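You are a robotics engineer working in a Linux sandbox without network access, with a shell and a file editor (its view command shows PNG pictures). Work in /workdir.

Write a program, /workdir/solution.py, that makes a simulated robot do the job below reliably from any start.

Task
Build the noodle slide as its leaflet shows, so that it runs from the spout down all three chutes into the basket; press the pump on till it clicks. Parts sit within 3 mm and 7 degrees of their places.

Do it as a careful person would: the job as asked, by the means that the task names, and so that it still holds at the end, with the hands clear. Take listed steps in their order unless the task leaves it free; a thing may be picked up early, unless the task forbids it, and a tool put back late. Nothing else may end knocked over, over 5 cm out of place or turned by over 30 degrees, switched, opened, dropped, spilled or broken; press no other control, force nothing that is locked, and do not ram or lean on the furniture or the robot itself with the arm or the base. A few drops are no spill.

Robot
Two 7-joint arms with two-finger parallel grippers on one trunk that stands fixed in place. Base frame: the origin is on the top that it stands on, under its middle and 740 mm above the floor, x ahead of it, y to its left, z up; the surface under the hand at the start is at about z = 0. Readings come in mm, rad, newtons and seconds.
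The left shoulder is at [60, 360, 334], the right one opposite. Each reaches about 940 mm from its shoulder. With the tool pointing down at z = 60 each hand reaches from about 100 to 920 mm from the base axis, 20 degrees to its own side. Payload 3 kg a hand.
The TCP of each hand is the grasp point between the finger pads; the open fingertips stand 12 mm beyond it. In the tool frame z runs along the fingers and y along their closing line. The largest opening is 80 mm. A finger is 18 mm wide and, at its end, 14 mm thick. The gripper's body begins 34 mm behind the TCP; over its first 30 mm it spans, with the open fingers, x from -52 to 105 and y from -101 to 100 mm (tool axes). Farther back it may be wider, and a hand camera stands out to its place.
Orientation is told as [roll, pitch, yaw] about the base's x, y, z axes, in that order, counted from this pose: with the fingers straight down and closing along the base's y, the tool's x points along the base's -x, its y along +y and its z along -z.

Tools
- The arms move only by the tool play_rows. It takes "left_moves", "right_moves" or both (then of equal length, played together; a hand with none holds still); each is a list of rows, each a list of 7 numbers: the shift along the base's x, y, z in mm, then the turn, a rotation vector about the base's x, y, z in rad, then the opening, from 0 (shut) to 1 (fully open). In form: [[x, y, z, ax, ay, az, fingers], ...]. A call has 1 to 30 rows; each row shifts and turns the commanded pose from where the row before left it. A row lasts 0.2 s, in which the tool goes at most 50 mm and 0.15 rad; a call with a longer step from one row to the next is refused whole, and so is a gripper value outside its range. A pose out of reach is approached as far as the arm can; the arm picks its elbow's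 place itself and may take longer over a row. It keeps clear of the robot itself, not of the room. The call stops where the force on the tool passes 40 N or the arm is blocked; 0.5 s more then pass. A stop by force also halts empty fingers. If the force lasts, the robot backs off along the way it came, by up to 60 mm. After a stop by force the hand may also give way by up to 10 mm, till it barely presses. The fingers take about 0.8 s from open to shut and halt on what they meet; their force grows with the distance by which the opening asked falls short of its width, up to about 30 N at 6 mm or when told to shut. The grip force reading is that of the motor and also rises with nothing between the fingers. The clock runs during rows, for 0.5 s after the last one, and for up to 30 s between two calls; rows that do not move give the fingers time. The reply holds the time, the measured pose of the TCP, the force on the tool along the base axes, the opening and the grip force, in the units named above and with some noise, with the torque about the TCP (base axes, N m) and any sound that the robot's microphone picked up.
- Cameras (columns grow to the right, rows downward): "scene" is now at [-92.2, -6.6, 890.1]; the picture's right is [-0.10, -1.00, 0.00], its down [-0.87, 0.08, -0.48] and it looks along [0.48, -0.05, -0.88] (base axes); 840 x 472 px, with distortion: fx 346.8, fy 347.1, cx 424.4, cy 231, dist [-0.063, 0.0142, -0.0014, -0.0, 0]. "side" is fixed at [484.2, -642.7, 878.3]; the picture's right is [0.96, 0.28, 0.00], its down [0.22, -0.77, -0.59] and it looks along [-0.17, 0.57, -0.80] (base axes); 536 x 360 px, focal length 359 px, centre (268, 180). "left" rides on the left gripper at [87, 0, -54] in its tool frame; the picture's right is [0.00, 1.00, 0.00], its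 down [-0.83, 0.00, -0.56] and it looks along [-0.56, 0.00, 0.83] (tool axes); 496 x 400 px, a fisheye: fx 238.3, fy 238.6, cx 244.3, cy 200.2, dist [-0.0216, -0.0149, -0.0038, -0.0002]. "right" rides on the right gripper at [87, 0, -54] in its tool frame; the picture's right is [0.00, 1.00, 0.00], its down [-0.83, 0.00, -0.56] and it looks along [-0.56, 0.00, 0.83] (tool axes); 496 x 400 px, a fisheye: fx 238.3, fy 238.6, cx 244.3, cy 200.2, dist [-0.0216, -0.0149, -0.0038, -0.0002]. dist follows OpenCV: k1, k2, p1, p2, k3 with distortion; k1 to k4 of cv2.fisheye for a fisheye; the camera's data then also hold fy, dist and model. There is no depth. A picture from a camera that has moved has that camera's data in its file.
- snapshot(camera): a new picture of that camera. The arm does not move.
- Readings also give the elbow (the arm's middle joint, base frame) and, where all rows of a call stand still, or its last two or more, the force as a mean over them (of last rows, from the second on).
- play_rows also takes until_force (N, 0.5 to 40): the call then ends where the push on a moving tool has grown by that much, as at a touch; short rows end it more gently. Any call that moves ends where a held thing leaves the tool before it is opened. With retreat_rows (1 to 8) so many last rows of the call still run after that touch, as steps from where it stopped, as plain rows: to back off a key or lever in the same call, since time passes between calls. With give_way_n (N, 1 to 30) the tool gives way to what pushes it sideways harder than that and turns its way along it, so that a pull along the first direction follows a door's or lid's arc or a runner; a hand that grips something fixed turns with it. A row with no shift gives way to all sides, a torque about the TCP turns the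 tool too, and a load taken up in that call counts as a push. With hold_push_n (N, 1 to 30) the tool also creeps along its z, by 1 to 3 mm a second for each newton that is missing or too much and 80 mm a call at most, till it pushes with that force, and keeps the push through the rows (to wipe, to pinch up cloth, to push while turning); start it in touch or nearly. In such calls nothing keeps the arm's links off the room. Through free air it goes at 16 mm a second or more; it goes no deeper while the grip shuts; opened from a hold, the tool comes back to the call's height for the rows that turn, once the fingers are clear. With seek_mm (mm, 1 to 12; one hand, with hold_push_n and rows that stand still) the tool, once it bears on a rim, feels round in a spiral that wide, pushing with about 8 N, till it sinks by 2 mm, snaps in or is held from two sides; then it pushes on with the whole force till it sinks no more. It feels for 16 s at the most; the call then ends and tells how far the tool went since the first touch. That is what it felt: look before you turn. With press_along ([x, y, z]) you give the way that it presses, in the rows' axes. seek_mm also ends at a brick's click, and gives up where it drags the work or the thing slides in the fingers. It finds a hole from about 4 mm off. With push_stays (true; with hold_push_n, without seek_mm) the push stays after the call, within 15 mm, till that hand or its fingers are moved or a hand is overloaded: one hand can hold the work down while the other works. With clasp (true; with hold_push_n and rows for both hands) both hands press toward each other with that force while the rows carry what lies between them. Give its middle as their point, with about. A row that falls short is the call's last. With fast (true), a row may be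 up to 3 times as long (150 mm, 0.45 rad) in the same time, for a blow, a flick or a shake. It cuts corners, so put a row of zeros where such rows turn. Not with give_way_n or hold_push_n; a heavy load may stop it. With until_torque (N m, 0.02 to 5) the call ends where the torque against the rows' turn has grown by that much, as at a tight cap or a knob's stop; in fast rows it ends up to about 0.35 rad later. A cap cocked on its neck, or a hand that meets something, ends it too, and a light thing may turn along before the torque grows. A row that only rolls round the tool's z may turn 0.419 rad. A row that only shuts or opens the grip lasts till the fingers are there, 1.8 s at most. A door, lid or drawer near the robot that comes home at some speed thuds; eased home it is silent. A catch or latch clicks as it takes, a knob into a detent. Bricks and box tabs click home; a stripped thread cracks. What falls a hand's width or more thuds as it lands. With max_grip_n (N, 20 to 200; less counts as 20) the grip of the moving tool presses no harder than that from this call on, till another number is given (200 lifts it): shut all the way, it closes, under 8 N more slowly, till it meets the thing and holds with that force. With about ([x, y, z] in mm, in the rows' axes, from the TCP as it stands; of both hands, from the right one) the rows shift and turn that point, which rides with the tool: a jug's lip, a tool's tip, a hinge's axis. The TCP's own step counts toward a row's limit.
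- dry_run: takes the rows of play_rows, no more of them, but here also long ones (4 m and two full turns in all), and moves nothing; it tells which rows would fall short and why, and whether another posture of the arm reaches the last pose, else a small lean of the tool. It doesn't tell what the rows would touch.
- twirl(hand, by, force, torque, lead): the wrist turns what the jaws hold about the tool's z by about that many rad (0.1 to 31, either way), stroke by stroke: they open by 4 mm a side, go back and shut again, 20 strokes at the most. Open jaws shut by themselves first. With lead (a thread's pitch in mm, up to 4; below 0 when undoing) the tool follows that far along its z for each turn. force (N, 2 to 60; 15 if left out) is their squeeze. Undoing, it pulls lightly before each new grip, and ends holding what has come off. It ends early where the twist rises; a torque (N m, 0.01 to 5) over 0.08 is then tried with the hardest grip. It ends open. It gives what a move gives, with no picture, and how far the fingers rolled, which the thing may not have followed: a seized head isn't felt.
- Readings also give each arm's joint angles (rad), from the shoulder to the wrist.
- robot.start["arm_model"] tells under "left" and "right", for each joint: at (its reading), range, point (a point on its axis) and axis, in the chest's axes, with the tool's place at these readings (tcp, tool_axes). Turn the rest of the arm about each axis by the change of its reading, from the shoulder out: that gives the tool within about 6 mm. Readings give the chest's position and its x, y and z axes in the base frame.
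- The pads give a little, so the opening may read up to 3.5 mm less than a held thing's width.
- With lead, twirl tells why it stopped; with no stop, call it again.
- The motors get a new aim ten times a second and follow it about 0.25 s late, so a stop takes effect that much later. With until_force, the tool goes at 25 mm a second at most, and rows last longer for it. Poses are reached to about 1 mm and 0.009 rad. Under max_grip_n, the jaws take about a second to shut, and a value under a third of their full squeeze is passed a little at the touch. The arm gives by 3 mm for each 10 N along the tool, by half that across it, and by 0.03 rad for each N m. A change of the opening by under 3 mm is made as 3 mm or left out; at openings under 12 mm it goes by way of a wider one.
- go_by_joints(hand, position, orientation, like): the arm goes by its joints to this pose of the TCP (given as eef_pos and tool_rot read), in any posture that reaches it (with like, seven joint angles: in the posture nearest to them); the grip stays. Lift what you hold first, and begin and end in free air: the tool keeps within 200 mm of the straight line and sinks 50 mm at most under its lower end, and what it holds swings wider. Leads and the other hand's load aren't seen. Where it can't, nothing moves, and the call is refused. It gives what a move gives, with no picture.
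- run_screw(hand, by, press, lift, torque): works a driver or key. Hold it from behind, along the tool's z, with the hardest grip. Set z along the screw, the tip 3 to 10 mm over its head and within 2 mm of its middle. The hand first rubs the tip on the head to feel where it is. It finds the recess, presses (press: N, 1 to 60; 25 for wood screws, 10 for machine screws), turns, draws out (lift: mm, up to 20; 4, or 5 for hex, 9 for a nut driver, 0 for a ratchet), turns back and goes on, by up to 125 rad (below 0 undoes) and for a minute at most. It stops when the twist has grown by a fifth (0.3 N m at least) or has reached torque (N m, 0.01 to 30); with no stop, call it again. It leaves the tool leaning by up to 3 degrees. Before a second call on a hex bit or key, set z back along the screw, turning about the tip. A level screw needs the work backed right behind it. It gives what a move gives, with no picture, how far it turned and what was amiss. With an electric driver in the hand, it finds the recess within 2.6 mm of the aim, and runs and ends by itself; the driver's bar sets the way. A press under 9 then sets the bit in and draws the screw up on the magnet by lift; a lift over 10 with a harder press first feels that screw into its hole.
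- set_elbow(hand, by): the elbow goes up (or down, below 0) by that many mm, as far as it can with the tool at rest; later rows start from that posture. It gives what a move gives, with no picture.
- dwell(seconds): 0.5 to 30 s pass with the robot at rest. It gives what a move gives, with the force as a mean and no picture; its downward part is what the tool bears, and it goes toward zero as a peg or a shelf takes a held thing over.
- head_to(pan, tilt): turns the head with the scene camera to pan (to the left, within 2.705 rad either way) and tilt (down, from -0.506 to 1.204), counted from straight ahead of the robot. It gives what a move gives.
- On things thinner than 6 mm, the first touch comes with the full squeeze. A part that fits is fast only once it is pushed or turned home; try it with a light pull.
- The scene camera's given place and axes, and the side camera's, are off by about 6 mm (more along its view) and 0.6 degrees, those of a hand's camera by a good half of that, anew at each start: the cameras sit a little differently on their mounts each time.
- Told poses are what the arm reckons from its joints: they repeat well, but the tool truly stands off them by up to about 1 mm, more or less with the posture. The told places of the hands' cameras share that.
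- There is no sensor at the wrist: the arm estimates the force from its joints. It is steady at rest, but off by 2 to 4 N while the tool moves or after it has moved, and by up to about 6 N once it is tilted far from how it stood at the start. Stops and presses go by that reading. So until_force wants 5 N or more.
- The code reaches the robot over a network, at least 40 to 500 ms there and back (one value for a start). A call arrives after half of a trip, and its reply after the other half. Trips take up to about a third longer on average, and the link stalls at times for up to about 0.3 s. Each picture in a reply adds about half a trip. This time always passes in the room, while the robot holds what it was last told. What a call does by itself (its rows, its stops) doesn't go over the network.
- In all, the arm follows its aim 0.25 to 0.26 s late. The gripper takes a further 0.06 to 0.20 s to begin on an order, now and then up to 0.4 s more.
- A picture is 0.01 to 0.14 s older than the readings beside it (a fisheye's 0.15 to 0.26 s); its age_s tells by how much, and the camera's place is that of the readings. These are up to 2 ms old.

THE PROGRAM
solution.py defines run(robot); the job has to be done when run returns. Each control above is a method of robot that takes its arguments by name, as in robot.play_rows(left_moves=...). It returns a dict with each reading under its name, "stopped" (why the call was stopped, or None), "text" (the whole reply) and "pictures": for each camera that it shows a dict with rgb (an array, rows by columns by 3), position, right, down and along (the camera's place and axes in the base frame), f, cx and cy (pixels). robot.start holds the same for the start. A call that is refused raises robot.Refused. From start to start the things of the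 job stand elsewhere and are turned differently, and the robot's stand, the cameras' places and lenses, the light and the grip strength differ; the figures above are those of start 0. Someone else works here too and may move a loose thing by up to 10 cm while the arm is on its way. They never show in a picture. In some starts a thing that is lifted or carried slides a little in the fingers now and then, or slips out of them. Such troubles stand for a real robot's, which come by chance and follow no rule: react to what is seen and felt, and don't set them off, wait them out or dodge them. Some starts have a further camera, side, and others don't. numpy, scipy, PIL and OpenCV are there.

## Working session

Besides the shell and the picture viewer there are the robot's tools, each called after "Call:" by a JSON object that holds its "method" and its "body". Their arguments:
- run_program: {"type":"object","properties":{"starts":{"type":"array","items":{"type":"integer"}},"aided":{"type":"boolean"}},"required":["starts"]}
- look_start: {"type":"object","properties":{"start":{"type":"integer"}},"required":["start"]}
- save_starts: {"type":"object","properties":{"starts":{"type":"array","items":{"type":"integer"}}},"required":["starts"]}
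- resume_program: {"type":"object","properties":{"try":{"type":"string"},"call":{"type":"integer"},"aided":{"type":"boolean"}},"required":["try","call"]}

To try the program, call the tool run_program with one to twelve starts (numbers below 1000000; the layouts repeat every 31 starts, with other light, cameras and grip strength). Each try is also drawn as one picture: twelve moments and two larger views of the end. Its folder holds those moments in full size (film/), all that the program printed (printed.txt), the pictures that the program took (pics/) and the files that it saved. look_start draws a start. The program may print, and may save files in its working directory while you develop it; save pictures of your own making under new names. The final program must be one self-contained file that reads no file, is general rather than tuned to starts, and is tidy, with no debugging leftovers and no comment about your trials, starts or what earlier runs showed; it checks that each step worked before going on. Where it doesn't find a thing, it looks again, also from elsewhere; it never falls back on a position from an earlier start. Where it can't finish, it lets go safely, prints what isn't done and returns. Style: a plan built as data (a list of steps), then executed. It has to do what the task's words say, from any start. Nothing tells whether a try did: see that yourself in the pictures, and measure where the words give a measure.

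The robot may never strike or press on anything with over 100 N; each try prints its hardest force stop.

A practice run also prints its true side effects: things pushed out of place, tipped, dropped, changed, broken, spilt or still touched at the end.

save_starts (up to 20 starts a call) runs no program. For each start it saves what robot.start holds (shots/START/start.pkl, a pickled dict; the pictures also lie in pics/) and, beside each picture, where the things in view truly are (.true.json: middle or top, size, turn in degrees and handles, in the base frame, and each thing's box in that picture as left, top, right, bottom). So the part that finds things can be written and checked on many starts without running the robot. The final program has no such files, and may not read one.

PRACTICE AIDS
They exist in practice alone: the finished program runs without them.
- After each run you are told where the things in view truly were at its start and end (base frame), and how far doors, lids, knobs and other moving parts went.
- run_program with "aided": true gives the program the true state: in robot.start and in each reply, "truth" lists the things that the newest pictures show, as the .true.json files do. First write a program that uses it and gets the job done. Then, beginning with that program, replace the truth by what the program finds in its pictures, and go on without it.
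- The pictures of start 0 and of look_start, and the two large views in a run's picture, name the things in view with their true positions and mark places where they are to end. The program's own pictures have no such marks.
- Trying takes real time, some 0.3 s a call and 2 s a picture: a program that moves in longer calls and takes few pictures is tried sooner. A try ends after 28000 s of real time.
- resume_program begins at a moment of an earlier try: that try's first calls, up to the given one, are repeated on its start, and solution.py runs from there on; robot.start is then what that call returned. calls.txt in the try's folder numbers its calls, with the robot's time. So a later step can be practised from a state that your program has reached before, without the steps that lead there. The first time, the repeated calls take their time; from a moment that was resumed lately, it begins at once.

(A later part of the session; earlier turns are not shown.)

Call:
{"method": "resume_program", "body": {"try": "022_start93", "call": 57}}

```text
start 93: the program ran to its end; ended at 183 s after 13 calls; force stops 0; side effects: somen dish is still touched; picture: runs/023_start93/film.png
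truly, at the start (base frame, mm): noodle slide basin middle [367.0, -2.0, 25.0], turned -85.0 degrees; bamboo joint middle [414.0, -419.0, 36.0], turned -106.0 degrees; bamboo chute middle [559.0, 322.0, 17.0], turned 73.0 degrees; bamboo joint middle [274.0, -307.0, 36.0], turned 21.0 degrees; bamboo joint middle [183.0, -354.0, 28.0], turned 161.0 degrees; bamboo chute middle [364.0, 299.0, 32.0], turned -85.0 degrees; bamboo joint middle [464.0, -335.0, 36.0], turned -18.0 degrees; bamboo joint middle [163.0, -421.0, 15.0], turned 101.0 degrees; bamboo joint middle [356.0, -342.0, 36.0], turned -159.0 degrees; bamboo chute middle [445.0, 293.0, 32.0], turned -83.0 degrees; noodle basket middle [477.0, -216.0, 33.0], turned -14.0 degrees; spring onion dish middle [368.0, -280.0, 25.0], turned 90.0 degrees; riser pipe middle [465.0, -405.0, 85.0], turned -90.0 degrees; water spout middle [384.0, 432.0, 27.0], turned 4.0 degrees; water pump middle [328.0, -416.0, 28.0], turned 172.0 degrees; noodle slide leaflet middle [656.0, -16.0, 133.0], turned -93.0 degrees
truly, at the end (base frame, mm): noodle slide basin middle [367.0, -2.0, 25.0], turned -85.0 degrees; bamboo joint middle [414.0, -419.0, 36.0], turned -106.0 degrees; bamboo chute middle [559.0, 322.0, 17.0], turned 73.0 degrees; bamboo joint middle [274.0, -307.0, 36.0], turned 21.0 degrees; bamboo joint middle [183.0, -354.0, 28.0], turned 161.0 degrees; bamboo chute middle [364.0, 299.0, 32.0], turned -85.0 degrees; bamboo joint middle [464.0, -335.0, 36.0], turned -18.0 degrees; bamboo joint middle [163.0, -421.0, 15.0], turned 101.0 degrees; bamboo joint middle [356.0, -342.0, 36.0], turned -159.0 degrees; bamboo chute middle [445.0, 293.0, 32.0], turned -83.0 degrees; noodle basket middle [477.0, -216.0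, 33.0], turned -14.0 degrees; spring onion dish middle [380.0, -449.0, 434.0], turned -149.0 degrees; riser pipe middle [465.0, -405.0, 85.0], turned -90.0 degrees; water spout middle [384.0, 432.0, 27.0], turned 4.0 degrees; water pump middle [328.0, -412.0, 28.0], turned 91.0 degrees
start (368.5 -280.2 400.7 y-120.3 t0.2) [ 2.32  1.14 -2.41  2.52  0.65  1.63  1.67] [-77.1, -131.0, 522.1] 51.5
[-0.43219339 -0.90673159  0.51262401  2.55876574  0.4001891   1.43720453
  1.943815  ]
same nat go_by_joints was refused: it found no way there; nothing moved
elbow up (368.4 -279.8 400.4 y-120.3 t0.3) [ 2.85  0.85 -2.73  2.57  0.31  1.4   2.04] [-111.0, -274.2, 598.8] 51.5
time: 167.5
left_eef_pos: [380.2, 450.2, 450.3]
left_tool_rot: [0.002, 0.005, 0.0]
left_wrist_force: [1.0, -1.4, -1.1]
left_wrist_torque: [0.15, 0.12, -0.04]
left_grip_width: 80.0
left_gripper_force: 0.0
left_joint angles: [-0.276, -0.719, 0.003, 2.421, -0.002, 1.443, -0.274]
left_elbow: [-80.0, 320
same nat go_by_joints was refused: it found no way there; nothing moved
out (518.5 -280.1 400.8 y-120.2 t0.1) [ 2.24  0.52 -2.23  2.19  0.42  1.31  1.92] [40.9, -230.9, 633.0] 51.5
elbow up (518.6 -280.0 400.5 y-120.2 t0.1) [ 2.45  0.42 -2.38  2.2   0.29  1.27  2.03] [39.9, -270.0, 646.9] 51.5
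same nat go_by_joints was refused: it found no way there; nothing moved
out (618.8 -280.2 400.6 y-120.2 t0.0) [ 1.61  0.23 -1.57  1.87  0.24  1.28  2.07] [140.1, -286.1, 642.1] 51.5
elbow up (618.6 -280.2 400.5 y-120.2 t0.0) [ 1.61  0.23 -1.57  1.87  0.24  1.28  2.07] [139.0, -286.0, 642.1] 51.5
same nat (618.5 -280.4 400.5 y-120.2 t0.2) [ 1.61  0.24 -1.58  1.87  0.25  1.28  2.06] [138.9, -280.9, 641.0] 51.5
rest nolike (380.3 -449.8 449.9 y0.0 t0.2) [ 2.43  0.77 -2.83  2.42  0.22  1.47 -0.51] [-47.0, -234.0, 615.9] 51.5
rest like go_by_joints was refused: it found no way there; nothing moved
far like go_by_joints was refused: it found no way there; nothing moved
tilt like go_by_joints was refused: it found no way there; nothing moved
calls 13 pics 0 cpu 0 clock [181.8]
```

```bash
cd /workdir && python build.py && wc -l src/*.py && cat build.py && cat src/a_geometry.py src/b_shapes.py src/b_tkinds.py
```

```text
    99 src/a_geometry.py
   116 src/b_shapes.py
   134 src/b_tkinds.py
   190 src/c_arm.py
    34 src/d_colours.py
    96 src/d_views.py
   162 src/e_fit.py
   184 src/f_find.py
   107 src/g_rig.py
   126 src/h_room.py
   276 src/i_plan.py
   426 src/j_shop.py
   318 src/k_work.py
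    83 src/l_job.py
  2351 total
import glob,sys,re
src=''.join(open(f).read() for f in sorted(glob.glob('/workdir/src/[a-w]_*.py')))
if len(sys.argv)>1 and sys.argv[1]=='final':
    src=''.join(l for l in src.splitlines(True) if '#DEV' not in l)
else:
    src+=open('/workdir/devtail.py').read()
    if len(sys.argv)>1: src+=open(sys.argv[1]).read()
    else: src+="\n_run=run\ndef run(robot): dev_run(robot,_run)\n"
open('/workdir/solution.py','w').write(src)
compile(src,'solution.py','exec')
import collections
import functools
import itertools
from dataclasses import dataclass, field, replace

import cv2
import numpy as np
from scipy import ndimage
from scipy.spatial import cKDTree
from scipy.spatial.transform import Rotation

# ---------------------------------------------------------------------------
# Geometry. Lengths are in mm; a pose is a 4 x 4 matrix.
# ---------------------------------------------------------------------------

X, Y, Z = np.eye(3)
FINGERS_DOWN = np.diag([-1.0, 1.0, -1.0, 1.0])


def unit(v):
    return v / (np.linalg.norm(v, axis=-1, keepdims=True) + 1e-12)


def shift(*offset):
    T = np.eye(4)
    T[:3, 3] = np.ravel(offset)
    return T


def spin(vector):
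    """The pose that turns by a rotation vector."""
    T = np.eye(4)
    T[:3, :3] = cv2.Rodrigues(np.array(vector, float))[0]
    return T


def turn(axis, degrees):
    return spin(unit(np.asarray(axis, float)) * np.radians(degrees))


def frame(x, z, origin):
    """The pose with this z axis, and an x axis as near to x as can be."""
    z = unit(np.asarray(z, float))
    y = unit(np.cross(z, x))
    T = shift(origin)
    T[:3, :3] = np.column_stack([np.cross(y, z), y, z])
    return T


def inv(T):
    return np.linalg.inv(T)


def apply(T, points):
    return np.asarray(points) @ T[:3, :3].T + T[:3, 3]


def place_of(T):
    return T[:3, 3]


def nudged(T, step):
    """The pose shifted by step[:3] and turned by step[3:] about its origin."""
    return shift(place_of(T) + step[:3]) @ spin(step[3:]) @ shift(-place_of(T)) @ T


def step_between(A, B):
    """The step that nudges A onto B."""
    vector = Rotation.from_matrix(B[:3, :3] @ A[:3, :3].T).as_rotvec()
    return np.concatenate([place_of(B) - place_of(A), vector])


def gap_between(A, B):
    """Distance in mm and angle in degrees between two poses."""
    step = step_between(A, B)
    return np.linalg.norm(step[:3]), np.degrees(np.linalg.norm(step[3:]))


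def poses_between(A, B, mm, rad):
    """Evenly spaced poses after A, up to B."""
    step = step_between(A, B)
    count = int(max(np.linalg.norm(step[:3]) / mm, np.linalg.norm(step[3:]) / rad)) + 1
    return [nudged(A, step * (i + 1) / count) for i in range(count)]


def yaw_of(T):
    return np.degrees(np.arctan2(T[1, 0] - T[0, 1], T[0, 0] + T[1, 1]))


def tilt_of(T):
    return np.degrees(np.arccos(np.clip(T[2, 2], -1, 1)))


def upright(x, y, z, yaw):
    return shift(x, y, z) @ turn(Z, yaw)


def wrap(angle, period=360.0):
    return (angle + period / 2) % period - period / 2


# ---------------------------------------------------------------------------
# Shapes of the parts. Each has its origin in the middle of its foot, z up.
# ---------------------------------------------------------------------------

PEG_LENGTH = 14.0
COLOURS = ("green", "blue", "red", "yellow", "dark", "straw", "white", "pale", "any")


class Mesh:
    """Coloured sheets of quads, with samples along their edges (to fit) and on their faces (to collide)."""

    def __init__(self, *sheets, spacing=2.5):
        self.sheets, self.patches = sheets, []
        triangles, edges, colours = [], [], []
        for colour, grid in sheets:
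            a, b, c, d = grid[:-1, :-1], grid[:-1, 1:], grid[1:, 1:], grid[1:, :-1]
            normals = unit(np.cross(c - a, d - b))
            triangles += [np.stack(t, axis=2).reshape(-1, 3, 3) for t in ((a, b, c), (a, c, d))]
            rings = np.concatenate([normals[:1], normals, normals[-1:]])
            closed = np.allclose(grid[:, 0], grid[:, -1])
            ends = (normals[:, -1:], normals[:, :1]) if closed else (normals[:, :1], normals[:, -1:])
            columns = np.concatenate([ends[0], normals, ends[1]], axis=1)
            last = -1 if closed else None
            edges += [np.stack([grid[:, :-1], grid[:, 1:], rings[:-1], rings[1:]], axis=2).reshape(-1, 4, 3),
                      np.stack([grid[:-1], grid[1:], columns[:, :-1], columns[:, 1:]], axis=2)[:, :last].reshape(-1, 4, 3)]
            colours += [COLOURS.index(colour)] * (len(edges[-1]) + len(edges[-2]))
            quads = np.stack([a, b, c, d], axis=2).reshape(-1, 4, 3)
            self.patches.append((colour, thinned(np.concatenate([quad_samples(q, spacing) for q in quads]), spacing)))
        triangles = np.concatenate(triangles)
        normals = np.cross(triangles[:, 1] - triangles[:, 0], triangles[:, 2] - triangles[:, 0])
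        solid = np.linalg.norm(normals, axis=1) > 1e-6
        self.triangles, self.normals = triangles[solid], unit(normals[solid])
        self._sample_edges(np.concatenate(edges), np.array(colours), spacing)
        self.skin = np.concatenate([points for _, points in self.patches])
        self.corners = np.unique(self.triangles.reshape(-1, 3).round(3), axis=0)
        self.middle = (self.corners.min(axis=0) + self.corners.max(axis=0)) / 2
        self.radius = np.linalg.norm(self.corners - self.middle, axis=1).max()

    def _sample_edges(self, edges, colours, spacing):
        length = np.linalg.norm(edges[:, 1] - edges[:, 0], axis=1)
        bend = np.sum(edges[:, 2] * edges[:, 3], axis=1)
        keep = (length > 0.1) & (bend < 0.9999)
        edges, length, bend, colours = edges[keep], length[keep], bend[keep], colours[keep]
        count = np.maximum(np.round(length / spacing), 1).astype(int)
        index = np.repeat(np.arange(len(edges)), count)
        along = np.concatenate([(np.arange(n) + 0.5) / n for n in count])[:, None]
        self.edge_points = edges[index, 0] * (1 - along) + edges[index, 1] * along
        self.edge_spans = ((edges[:, 1] - edges[:, 0]) / count[:, None])[index]
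        self.edge_faces = edges[index, 2:]
        self.edge_sharp = bend[index] < 0.8
        self.edge_colours = colours[index]

    def depth(self, eye, rays):
        """How far unit rays from the eye go till they meet the mesh (inf where they miss)."""
        corners = self.triangles - eye
        offsets = np.sum(corners[:, 0] * self.normals, axis=1)
        facing = offsets < 0
        corners, offsets, normals = corners[facing], offsets[facing], self.normals[facing]
        sides = np.cross(corners, np.roll(corners, -1, axis=1)).astype(np.float32)
        single = rays.astype(np.float32)
        ray, face = np.nonzero((single @ sides[:, 0].T <= 0) & (single @ sides[:, 1].T <= 0)
                               & (single @ sides[:, 2].T <= 0))
        depth = np.full(len(rays), np.inf)
        np.minimum.at(depth, ray, np.abs(offsets[face] / (np.sum(rays[ray] * normals[face], axis=1) - 1e-9)))
        return depth


def quad_samples(quad, spacing):
    sides = np.linalg.norm(quad - np.roll(quad, -1, axis=0), axis=1)
    s, t = (np.linspace(0, 1, int(max(sides[i], sides[i + 2]) / spacing) + 2) for i in (0, 1))
    s, t = s[:, None, None], t[None, :, None]
    return ((1 - t) * ((1 - s) * quad[0] + s * quad[1]) + t * ((1 - s) * quad[3] + s * quad[2])).reshape(-1, 3)


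def thinned(points, spacing):
    """One of the points from each cube of this size."""
    return points[np.unique(np.floor(points / spacing).astype(int), axis=0, return_index=True)[1]]


def lathe(profile, sides=24, sweep=(0, 360)):
    """A profile of (radius, height), listed with the solid on its left, turned about z."""
    radius, height = np.transpose(profile)[:, :, None]
    angle = np.radians(np.linspace(*sweep, sides + 1))
    return np.stack(np.broadcast_arrays(radius * np.cos(angle), radius * np.sin(angle), height), axis=2)


def square(profile):
    """Like lathe, with a square section; the profile gives half widths."""
    return lathe([(r * np.sqrt(2), z) for r, z in profile], 4, (45, 405))


def tray(half_x, half_y, profile):
    """Like lathe, drawn out to a rectangle with round corners."""
    quarters = [lathe(profile, 3, (90 * k, 90 * k + 90)) + [sx * half_x, sy * half_y, 0]
                for k, (sx, sy) in enumerate([(1, 1), (-1, 1), (-1, -1), (1, -1)])]
    return np.concatenate(quarters + [quarters[0][:, :1]], axis=1)


def peg(z):
    return square([(6, z), (6, z + PEG_LENGTH - 1.5), (4.5, z + PEG_LENGTH), (0, z + PEG_LENGTH)])


def socket():
    """The mouth of the socket in a part's foot."""
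    return square([(0, -0.05), (6.4, -0.05), (6.4, 0.05)])


def trough(start, end, outer, inner):
    """The lower half of a pipe that runs along x."""
    angle = np.radians(np.linspace(180, 360, 13))
    arc = np.column_stack([np.zeros(13), np.cos(angle), np.sin(angle)])
    section = np.concatenate([arc * outer, arc[::-1] * inner, arc[:1] * outer])
    core = np.concatenate([arc, arc[::-1], arc[:1]]) * (outer + inner) / 2
    return np.stack([core + X * start, section + X * start, section + X * end, core + X * end])


@dataclass(eq=False)
class Grip:
    """A way to take a part: the pads' middle on the origin of the pose, closing along its y."""
    pose: np.ndarray
    width: float
    pitches: tuple          # degrees by which the hand may lean about the closing line
    cost: float = 0.0
    all_round: bool = True  # it may be turned about the part's axis


@dataclass(eq=False)
class Kind:
    name: str
    colour: str             # what it is looked for by
    mesh: Mesh
    attitudes: tuple = ((0, 0),)    # (roll, pitch) in degrees, in which it can come to rest
    grips: tuple = ()
    rivals: tuple = ()      # moves of it that leave it looking much the same
    count: int = 1
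    round_body: bool = False
    keyed: bool = False     # round, but for a square socket
    top: float = 0.0        # height of the face under its peg
    band: float = 200.0     # it is looked for up to this height
    yaws: tuple = ()        # the ways it can face, if not all

    @property
    def hides_socket(self):
        """Whether only a look from below tells how it is turned."""
        return self.keyed and not self.top


POSTS = {"black post": ("dark", -108.0, 70.0), "red post": ("red", -30.0, 8.0),
         "first green post": ("green", 37.5, -70.0), "second green post": ("green", 90.0, 17.5),
         "third green post": ("green", 2.5, 70.0)}
POST_TOP, BASIN_FLOOR, RING = 36.0, 4.0, (-76.0, -62.0)
CHUTE_AXIS = shift(0, 0, 42.3) @ turn(Y, 5)
TUMBLED = tuple((0, pitch) for pitch in (0, 23, 45, 65, 90, 112))
STEEP, SIDEWAYS = (0, 15, 30, 45), (60, 75, 90, 105, 120, 135, 150, 180)
AWKWARD = 5.0           # the cost of a grip that is for need only


def cylinder(radius, low, high, sides=24):
    return lathe([(0, low), (radius, low), (radius, high), (0, high)], sides)


def basin_mesh():
    sheets = [("blue", tray(123.65, 98.25, [(0, 0), (8, 0), (11, 34.3), (8.8, 34.3), (5.8, BASIN_FLOOR)]))]
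    for colour, x, y in POSTS.values():
        sheets += [(colour, cylinder(15.45, 0, POST_TOP) + [x, y, 0]), (colour, peg(POST_TOP) + [x, y, 0])]
    around = np.radians(np.arange(-90, 271, 30))
    tube = np.column_stack([32.2 + 2 * np.cos(around), 11.9 + 2 * np.sin(around)])
    return Mesh(*sheets, ("white", lathe(tube) + [*RING, 0]), spacing=3.5)


def leaflet_mesh():
    section = np.array([[0, -97, 5], [0, -95, 4], [0, 56, 265], [0, 54, 266], [0, -97, 5]], float)
    core = np.tile(section[:4].mean(axis=0), (5, 1))
    return Mesh(("white", np.stack([core - X * 210, section - X * 210, section + X * 210, core + X * 210])), spacing=7)


def chute_mesh():
    end_plate = lathe([(0, -87.5), (19.5, -87.5), (19.5, -85.5), (0, -85.5)], 12, (-90, 90))
    return Mesh(("green", apply(CHUTE_AXIS, trough(-87.5, 87.4, 20.0, 16.9))),
                ("green", apply(CHUTE_AXIS @ turn(Y, 90), end_plate)),
                ("green", cylinder(12.7, 0, 23)), spacing=3)


def spout_mesh():
    nozzle = lathe([(0, 12.7), (5.6, 12.7), (5.6, 28.5), (3, 32), (0, 32)], 12) + [42.3, 0, 0]
    return Mesh(("yellow", cylinder(13.6, 0, 35.7)), ("yellow", nozzle),
                ("yellow", apply(shift(0, 0, 28.2) @ turn(Y, 90), cylinder(5.5, 10, 42, 12))))


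def dish_mesh():
    bowl = lathe([(0, 0), (13.9, 0), (13.9, 15.1), (26.9, 34.3), (21, 28.9)])
    return Mesh(("red", bowl), ("any", lathe([(21, 28.9), (0, 28.9)])), ("any", socket()))


def basket_mesh():
    profile = [(0, 0), (28.9, 0), (38, 49.6), (41.1, 50.5), (38.1, 50.6), (26.9, 2.7), (0, 2.7)]
    return Mesh(("straw", lathe(profile, 32)), spacing=3)


def pad_mesh():
    """The back half of a finger's pad, in the tool frame with the hand shut."""
    outline = np.array([[1, 0, -1], [-1, 0, -1], [-1, 0, 1], [1, 0, 1], [1, 0, -1]]) * [9.8, 0, 7.07]
    return Mesh(("dark", np.stack([outline + 3 * Y, outline + 9.2 * Y, 0 * outline + 9.2 * Y]) + 1.33 * Z), spacing=1)


def pegged_kind(name, colour, peg_colour, radius, height, low_grip, **more):
    grips = [Grip(shift(0, 0, height - 8.5), 2 * radius, STEEP), Grip(shift(0, 0, low_grip), 2 * radius, SIDEWAYS),
             Grip(shift(0, 0, height - 10), 2 * radius, SIDEWAYS[:4], 3.0),
             *(Grip(shift(0, 0, z), 2 * radius, (45, *SIDEWAYS[:6]), AWKWARD) for z in (4, height / 2, height - 4))]
    if height + PEG_LENGTH < 65:
        grips.append(Grip(shift(0, 0, (height + PEG_LENGTH) / 2) @ turn(X, 90), height + PEG_LENGTH, (0,), AWKWARD))
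    mesh = Mesh((colour, cylinder(radius, 0, height)), (peg_colour, peg(height)), ("any", socket()))
    end_for_end = shift(0, 0, height) @ turn(X, 180)
    return Kind(name, colour, mesh, grips=grips, rivals=(end_for_end,), round_body=True, keyed=True, top=height, **more)


def chute_grips():
    """Across the trough, by the foot, or by one wall at an angle below its rim."""
    grips = [Grip(CHUTE_AXIS @ shift(x, 0, -1), 40.0, (0, 15, 30), abs(x) / 20, False) for x in range(-60, 61, 20)]
    grips.append(Grip(shift(0, 0, 6) @ turn(Z, 90), 25.6, SIDEWAYS, all_round=False))
    for x, side, angle in itertools.product((0, -25, 25, -50, 50), (0, 180), (20, 30)):
        inner, rim = 16.9 * np.cos(np.radians(angle)), 16.9 * np.sin(np.radians(angle))
        wall = shift(x, 0, 0) @ turn(Z, side) @ turn(X, -angle) @ shift(0, (20 + inner) / 2, 10 - rim)
        grips.append(Grip(CHUTE_AXIS @ wall, 20 - inner, (0, 15), AWKWARD + abs(x) / 20, False))
    return grips


PAD = Kind("pad", "dark", pad_mesh())
FOOT = Kind("foot of an arm", "white", Mesh(("white", cylinder(88, 0, 150)), spacing=4))
BASIN = Kind("basin", "blue", basin_mesh(), rivals=(turn(Z, 180),))
LEAFLET = Kind("leaflet", "white", leaflet_mesh(), band=50.0, yaws=tuple(range(-120, -59, 4)),
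               rivals=tuple(shift(x, 0, 0) for x in range(-190, 191, 20)))
JOINT = pegged_kind("joint", "green", "pale", 15.05, 42.0, 9.5, attitudes=TUMBLED, count=6)
PUMP = pegged_kind("pump", "dark", "dark", 20.0, 45.0, 11, attitudes=TUMBLED)
RISER = pegged_kind("riser", "white", "white", 12.0, 140.0, 80, attitudes=((0, 0), (0, 90)))
DISH = Kind("dish", "red", dish_mesh(), ((0, 0), (0, 30), (0, 69), (0, 180)), round_body=True, keyed=True,
            grips=(Grip(shift(0, 0, 33.5), 53.6, (0, 15, 30)), Grip(shift(0, 0, 5.5), 27.8, (75, 90, 105, 120, 150, 180))))
BASKET = Kind("basket", "straw", basket_mesh(), ((0, 0), (0, 13), (0, 76), (0, 180)), round_body=True,
              grips=(Grip(shift(0, 36, 39) @ turn(X, -12.5), 5.0, STEEP), Grip(shift(0, 0, 9), 63.0, SIDEWAYS, 3.0)))
SPOUT = Kind("spout", "yellow", spout_mesh(),
             ((0, 0), (0, 22), (0, -22), (25, 0), (-25, 0), (90, 10), (-90, 10), (180, 0)),
             grips=(Grip(shift(0, 0, 26), 27.6, STEEP), Grip(shift(0, 0, 9), 27.6, SIDEWAYS),
                    Grip(shift(0, 0, 17.85) @ turn(X, 90), 35.7, (0,), AWKWARD),
                    *(Grip(shift(27, 0, 28.2) @ turn(X, roll), 11.0, STEEP[:3], AWKWARD, False) for roll in range(0, 360, 30))))
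CHUTE = Kind("chute", "green", chute_mesh(),
             ((0, 0), (0, 12), (0, -14), (0, -24), (22, 0), (-22, 0), (80, 0), (-80, 0), (180, -5)),
             chute_grips(), (turn(Z, 180), CHUTE_AXIS @ turn(Z, 180) @ inv(CHUTE_AXIS)), count=3)
PARTS = (BASKET, DISH, PUMP, SPOUT, CHUTE, JOINT, RISER)
```

```bash
cd /workdir && cat src/c_arm.py src/d_colours.py src/d_views.py
```

```text
# ---------------------------------------------------------------------------
# The robot's own shape and kinematics
# ---------------------------------------------------------------------------

MAX_OPENING = 80.0
CAMERA_ON_TOOL = frame(Y, [-0.5623, 0.0, 0.8269], [86.6, 0.0, -53.4])

# Boxes in the tool frame, as (lowest corner, highest corner).
PALM_BOXES = np.array([
    [[-20, -101, -60], [20, 101, -34]],
    [[-30, -102, -110], [30, 102, -52]],
    [[-52, -19, -83], [-28, 19, -44]],
    [[-46, -46, -250], [46, 46, -105]],
    [[-32, -92, -162], [32, 100, -105]],
    [[28, -7, -98], [84, 7, -66]],
    [[75, -15, -82], [112, 15, -46]],
], float)
CAMERA_BOXES = [5, 6]
FINGER_BOXES = np.array([
    [[-9, 0, -7], [9, 14.5, 12]],
    [[-10, 3, -17], [10, 21, -7]],
    [[-10.5, 4, -35], [10.5, 26.5, -17]],
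], float)
HAND_EXTENT = np.array([[[-52, -102, -250], [112, 102, 12]]], float)
PAD_MIDDLE = 2.0
MOST_SWING = 2.0        # rad; beyond it the shoulder is wound up, and few ways lead on
FAR = 25.0              # gaps count up to here


@functools.lru_cache
def hand_boxes(opening):
    one = FINGER_BOXES + Y * opening / 2
    other = one.copy()
    other[:, :, 1] = -one[:, ::-1, 1]
    return np.concatenate([PALM_BOXES, one, other])


def box_corners(boxes):
    return np.concatenate([list(itertools.product(*box.T)) for box in boxes])


@functools.cache
def hand_skin(opening):
    """Points on the hand's faces."""
    points = []
    for low, high in hand_boxes(opening):
        grid = np.array(list(itertools.product(*(np.linspace(a, b, int((b - a) / 8) + 2) for a, b in zip(low, high)))))
        points.append(grid[((grid == low) | (grid == high)).any(axis=1)])
    return np.concatenate(points)


def box_distances(points, boxes):
    """How far each point is from the nearest box."""
    points = np.ascontiguousarray(points.T)
    outside = np.maximum(np.maximum(boxes[:, 0, :, None] - points, points - boxes[:, 1, :, None]), 0)
    return np.sqrt((outside * outside).sum(axis=1).min(axis=0))


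class Cloud:
    """Points, kept in small clusters so that those near a hand are quickly found."""

    def __init__(self, points):
        self.tree = cKDTree(points)
        self.clusters = points[np.pad(self.tree.indices, (0, -len(points) % 24), "edge")].reshape(-1, 24, 3)
        self.centres = self.clusters.mean(axis=1)
        self.radii = np.linalg.norm(self.clusters - self.centres[:, None], axis=2).max(axis=1)

    def gap(self, tool, opening):
        """The gap to a hand, up to FAR."""
        axes, place, boxes = tool[:3, :3], place_of(tool), hand_boxes(opening)
        near = box_distances((self.centres - place) @ axes, HAND_EXTENT) - self.radii < FAR
        distances, radii = box_distances((self.centres[near] - place) @ axes, boxes), self.radii[near]
        points = self.clusters[near][distances - radii < (distances + radii).min(initial=FAR)].reshape(-1, 3)
        return box_distances((points - place) @ axes, boxes).min(initial=FAR)


class Arm:
    """Kinematics of one arm, for many postures at once, and balls that enclose its links."""

    def __init__(self, start, side):
        model = start["arm_model"][side]
        chest = shift(start["chest position"])
        chest[:3, :3] = np.transpose(start["chest axes"])
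        self.at = np.array(model["at"])
        self.low, self.high = np.transpose(model["range"])
        self.points = apply(chest, model["point"])
        self.axes = unit(np.array(model["axis"]) @ chest[:3, :3].T)
        self.tool = chest @ frame(model["tool_axes"][0], model["tool_axes"][2], model["tcp"])
        self.shoulder = self.points[1]
        self.sense = np.sign(self.axes[0, 2])
        self.twists = np.zeros((7, 4, 4))
        self.twists[:, :3, :3] = np.cross(np.eye(3), self.axes[:, None])
        self.twists[:, :3, 3] = np.cross(self.points, self.axes)
        self._enclose_links()

    def _enclose_links(self):
        _, shoulder, bend, elbow, wrist, _, flange = self.points
        _, pitch2, _, pitch4, roll5, pitch6, _ = self.axes
        upper = unit(bend - shoulder)
        fore = roll5 * np.sign(roll5 @ (wrist - elbow))
        along = self.tool[:3, 2]
        balls = [(0, shoulder - Z * d, 62) for d in (280, 235, 190, 145, 100)]
        pedestal = len(balls)
        balls += [(0, shoulder - pitch2 * d, 60) for d in (20, 75)]
        balls += [(1, shoulder + pitch2 * d, 60) for d in (20, 75)]
        balls += [(1, shoulder + upper * d, 60) for d in (110, 170)]
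        balls += [(2, bend - upper * d, 57) for d in (90, 40)]
        balls += [(2, elbow + pitch4 * d, 55) for d in (15, 60)]
        balls += [(3, elbow - pitch4 * d, 55) for d in (15, 60)]
        balls += [(3, wrist - fore * d, 58) for d in (330, 280)]
        balls += [(4, wrist - fore * a + pitch6 * b, r) for a, b, r in
                  ((220, 0, 60), (175, 45, 50), (120, 80, 36), (70, 88, 36), (0, 45, 58), (0, 78, 54))]
        balls += [(5, wrist, 52), (5, flange - along * 100, 52), (5, flange - along * 140, 52)]
        balls += [(6, flange - along * 40, 48)]
        self.ball_link = np.array([b[0] for b in balls])
        self.ball_centre = np.array([[*b[1], 1.0] for b in balls])
        self.ball_radius = np.array([b[2] for b in balls], float)
        self.berth = self.ball_radius + np.where(np.arange(len(balls)) < pedestal, 41, 10)  # the robot keeps this off

    def links(self, q):
        """How each link has moved since the model's readings: (postures, 7, 4, 4)."""
        angle = (np.atleast_2d(q) - self.at)[:, :, None, None]
        moved = np.eye(4) + np.sin(angle) * self.twists + (1 - np.cos(angle)) * (self.twists @ self.twists)
        for i in range(1, 7):
            moved[:, i] = moved[:, i - 1] @ moved[:, i]
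        return moved

    def tools(self, q):
        return self.links(q)[:, 6] @ self.tool

    def balls(self, q):
        return (self.links(q)[:, self.ball_link, :3] @ self.ball_centre[:, :, None])[..., 0]

    def solve(self, q, goals, rounds):
        """Least joint motion from q towards tool poses; also tells which were reached."""
        q = np.array(np.atleast_2d(q), float)
        lever = 250.0
        for k in range(rounds + 1):
            moved = self.links(q)
            tool = moved[:, 6] @ self.tool
            twist = Rotation.from_matrix(goals[..., :3, :3] @ tool[:, :3, :3].transpose(0, 2, 1)).as_rotvec()
            error = np.hstack([(goals[..., :3, 3] - tool[:, :3, 3]) / lever, twist])
            size = np.linalg.norm(error, axis=1, keepdims=True)
            if k == rounds or size.max() < 1e-3:
                break
            axes = (moved[:, :, :3, :3] @ self.axes[:, :, None])[..., 0]
            points = (moved[:, :, :3, :3] @ self.points[:, :, None])[..., 0] + moved[:, :, :3, 3]
            J = np.concatenate([np.cross(axes, tool[:, None, :3, 3] - points) / lever, axes], axis=2)
            error *= np.minimum(1, 0.5 / (size + 1e-9))
            for _ in range(2):
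                normal = J.transpose(0, 2, 1) @ J + 2e-3 * np.eye(6)
                step = (J @ np.linalg.solve(normal, error[:, :, None]))[..., 0]
                pinned = ((q >= self.high) & (step > 0)) | ((q <= self.low) & (step < 0))
                if not pinned.any():
                    break
                J = J * ~pinned[:, :, None]
            q = np.clip(q + step, self.low, self.high)
        return q, size[:, 0] < 5e-3

    def follow(self, q, poses):
        """The postures in which the arm goes through the poses, or None where it can't."""
        postures = []
        for pose in poses:
            (q,), (reached,) = self.solve(q, pose, 5)
            if not reached or self.slack(q) < 0.03:
                return None
            postures.append(q)
        return np.array(postures)

    def postures(self, goals, swings=(0.0, -0.6, 0.6, -1.2, 1.2)):
        """Postures with the elbow swung to either side: (goals, swings, 7), and which reach."""
        goals = np.repeat(np.reshape(goals, (-1, 4, 4)), len(swings), axis=0)
        swing = np.resize(swings, len(goals))
        flange = goals[:, :3, 3] - 200 * goals[:, :3, 2] - self.shoulder
        bearing = np.arctan2(flange[:, 1], flange[:, 0])
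        far = np.clip((np.hypot(flange[:, 0], flange[:, 1]) - 300) / 450, 0, 1)
        yaw = np.arctan2(-goals[:, 1, 0] - goals[:, 0, 1], goals[:, 1, 1] - goals[:, 0, 0])
        middle = (self.low[6] + self.high[6]) / 2
        roll = middle + wrap(self.sense * (bearing - yaw) - middle, 2 * np.pi)
        seeds = np.column_stack([self.sense * bearing + 0.9 * swing, 0.2 + 0.6 * far + 0.3 * np.abs(swing),
                                 -swing, 2.6 - 1.3 * far, 0.7 * swing, np.full(len(goals), 1.0), roll])
        q, reached = self.solve(np.clip(seeds, self.low, self.high), goals, 30)
        reached &= (np.abs(q[:, [0, 2]]) < MOST_SWING).all(axis=1)
        return q.reshape(-1, len(swings), 7), reached.reshape(-1, len(swings))

    def slack(self, q):
        """How far the tightest joint is from its end, in rad."""
        return np.minimum(q - self.low, self.high - q).min(axis=-1)


# ---------------------------------------------------------------------------
# Pictures
# ---------------------------------------------------------------------------

def ramp(value, low, high):
    return np.clip((value - low) / (high - low), 0, 1)


def colour_maps(rgb):
    """How well each pixel fits each colour. The wooden top in the picture sets the white balance."""
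    r, g, b = np.moveaxis(np.log(cv2.GaussianBlur(rgb, (0, 0), 0.6) + 8), -1, 0)
    red, blue = r - g, b - g
    wood = (red > 0.08) & (red < 0.5) & (blue < -0.22) & (blue > -0.55)
    light = g - np.median(g[g > 3])
    if wood.mean() > 0.05:
        red = red - np.clip(np.median(red[wood]) - 0.235, -0.08, 0.08)
        blue = blue - np.clip(np.median(blue[wood]) + 0.35, -0.08, 0.08)
        light = g - np.median(g[wood])
    cool, orange = blue - red, red + 0.3 * blue
    green = ramp(red + 0.5 * blue, -0.08, -0.18) * ramp(red, 0.13, 0.05) * ramp(blue, -0.1, -0.25)
    neutral = ramp(cool, 0.2, 0.05) * (1 - green)
    scarlet = ramp(red, 0.42, 0.6)
    ringed = ndimage.binary_fill_holes(cv2.dilate(np.uint8(red > 0.42), np.ones((3, 3))))
    return {"green": green,
            "pale": green * ramp(red, -0.25, -0.1),
            "blue": ramp(cool, 0.05, 0.35) * ramp(blue, -0.05, 0.08),
            "red": np.maximum(scarlet, cv2.erode(np.float32(ringed), np.ones((5, 5)))),
            "yellow": ramp(blue, -0.55, -0.75) * ramp(orange, 0.04, -0.02) * ramp(red, 0.05, 0.12),
            "straw": ramp(blue, -0.42, -0.52) * ramp(orange, -0.02, 0.03) * ramp(red, 0.5, 0.42),
            "dark": neutral * ramp(cool, -0.45, -0.3) * ramp(light, 0.2, -0.15),
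            "white": neutral * ramp(cool, -0.52, -0.32) * ramp(light, -0.3, 0.0),
            "any": np.zeros_like(red)}


def sample(image, pixels):
    """The image's values at fractional pixels, of any array shape."""
    flat = np.asarray(pixels, np.float32).reshape(-1, 2)
    width = 4096
    padded = np.resize(flat, (len(flat) // width + 1, width, 2)) if len(flat) > width else flat[None]
    values = cv2.remap(image, padded, None, cv2.INTER_LINEAR, borderMode=cv2.BORDER_REPLICATE)
    return values.reshape(-1, *image.shape[2:])[:len(flat)].reshape(pixels.shape[:-1] + image.shape[2:])


def box_depth(eye, rays, boxes):
    """How far unit rays go till they meet one of the boxes."""
    depth = np.full(len(rays), np.inf)
    for box in boxes:
        reach = (box - eye)[:, None] / (rays + 1e-9)
        enter, leave = reach.min(axis=0).max(axis=1), reach.max(axis=0).min(axis=1)
        depth = np.where((enter < leave) & (enter > 0), np.minimum(depth, enter), depth)
    return depth


def ball_depth(eye, rays, centres, radii):
    """How far unit rays go till they meet one of the balls."""
    offsets = centres - eye
    along = rays @ offsets.T
    inside = radii ** 2 - np.sum(offsets ** 2, axis=1) + along ** 2
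    met = (inside > 0) & (along > 0)
    return np.where(met, along - np.sqrt(np.abs(inside)), np.inf).min(axis=1, initial=np.inf)


class View:
    """A picture, where it was taken from, and what the robot itself hides in it."""

    def __init__(self, picture, told, mount, hands, balls, pads):
        self.rgb = np.asarray(picture["rgb"], np.float32)
        self.told, self.mount = told, mount
        self.hands, self.balls, self.pads = hands, balls, pads
        self.focal = np.array([picture["f"], picture.get("fy", picture["f"])])
        self.centre = np.array([picture["cx"], picture["cy"]]) - 0.5
        self.fisheye = picture.get("model") == "fisheye"
        self.distortion = np.array(picture.get("dist", np.zeros(5)), float)
        self.colours = colour_maps(self.rgb)
        self._robot_depth = None

    @property
    def pose(self):
        return self.told @ self.mount

    @property
    def eye(self):
        return place_of(self.pose)

    def pixels(self, points):
        pose = self.pose
        x, y, z = np.moveaxis((points - place_of(pose)) @ pose[:3, :3], -1, 0)
        k = self.distortion
        if self.fisheye:
            r = np.hypot(x, y) + 1e-9
            t = np.arctan2(r, z)
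            t2 = np.minimum(t * t, 1.7)
            scale = t * (1 + t2 * (k[0] + t2 * (k[1] + t2 * (k[2] + t2 * k[3])))) / r
            u, v = x * scale, y * scale
        else:
            a, b = x / np.maximum(z, 1.0), y / np.maximum(z, 1.0)
            r2 = np.minimum(a * a + b * b, 4.0)
            scale = 1 + r2 * (k[0] + r2 * (k[1] + r2 * k[4]))
            u = a * scale + 2 * k[2] * a * b + k[3] * (r2 + 2 * a * a)
            v = b * scale + 2 * k[3] * a * b + k[2] * (r2 + 2 * b * b)
        return np.stack([u, v], axis=-1) * self.focal + self.centre

    def rays(self, pixels):
        """Unit rays through pixels, in the base frame."""
        matrix = np.array([[self.focal[0], 0, self.centre[0]], [0, self.focal[1], self.centre[1]], [0, 0, 1]])
        undistort = cv2.fisheye.undistortPoints if self.fisheye else cv2.undistortPoints
        flat = undistort(np.asarray(pixels, float).reshape(-1, 1, 2), matrix, self.distortion)[:, 0]
        return unit(np.column_stack([flat, np.ones(len(flat))])) @ self.pose[:3, :3].T

    def _depth_of_robot(self):
        height, width = self.rgb.shape[:2]
        grid = np.stack(np.meshgrid(np.arange(0, width, 3), np.arange(0, height, 3)), axis=-1)
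        rays = self.rays(grid)
        depth = ball_depth(self.eye, rays, self.balls[:, :3], self.balls[:, 3])
        for tool, boxes in self.hands:
            depth = np.minimum(depth, box_depth(apply(inv(tool), self.eye), rays @ tool[:3, :3], boxes))
        depth = np.minimum(depth, 1e5).reshape(grid.shape[:2]).astype(np.float32)
        if self.fisheye:
            depth[np.linalg.norm(grid - self.centre, axis=-1) > 1.0 * self.focal[0]] = 0
        depth[[0, -1]] = depth[:, [0, -1]] = 0
        return cv2.erode(depth, np.ones((3, 3)))

    def shows(self, points, pixels):
        """Which points are in the picture and not behind the robot."""
        if self._robot_depth is None:
            self._robot_depth = self._depth_of_robot()
        cell = np.clip(np.round(pixels / 3).astype(int), 0, np.array(self._robot_depth.shape[::-1]) - 1)
        return np.linalg.norm(points - self.eye, axis=-1) < self._robot_depth[cell[..., 1], cell[..., 0]]
```

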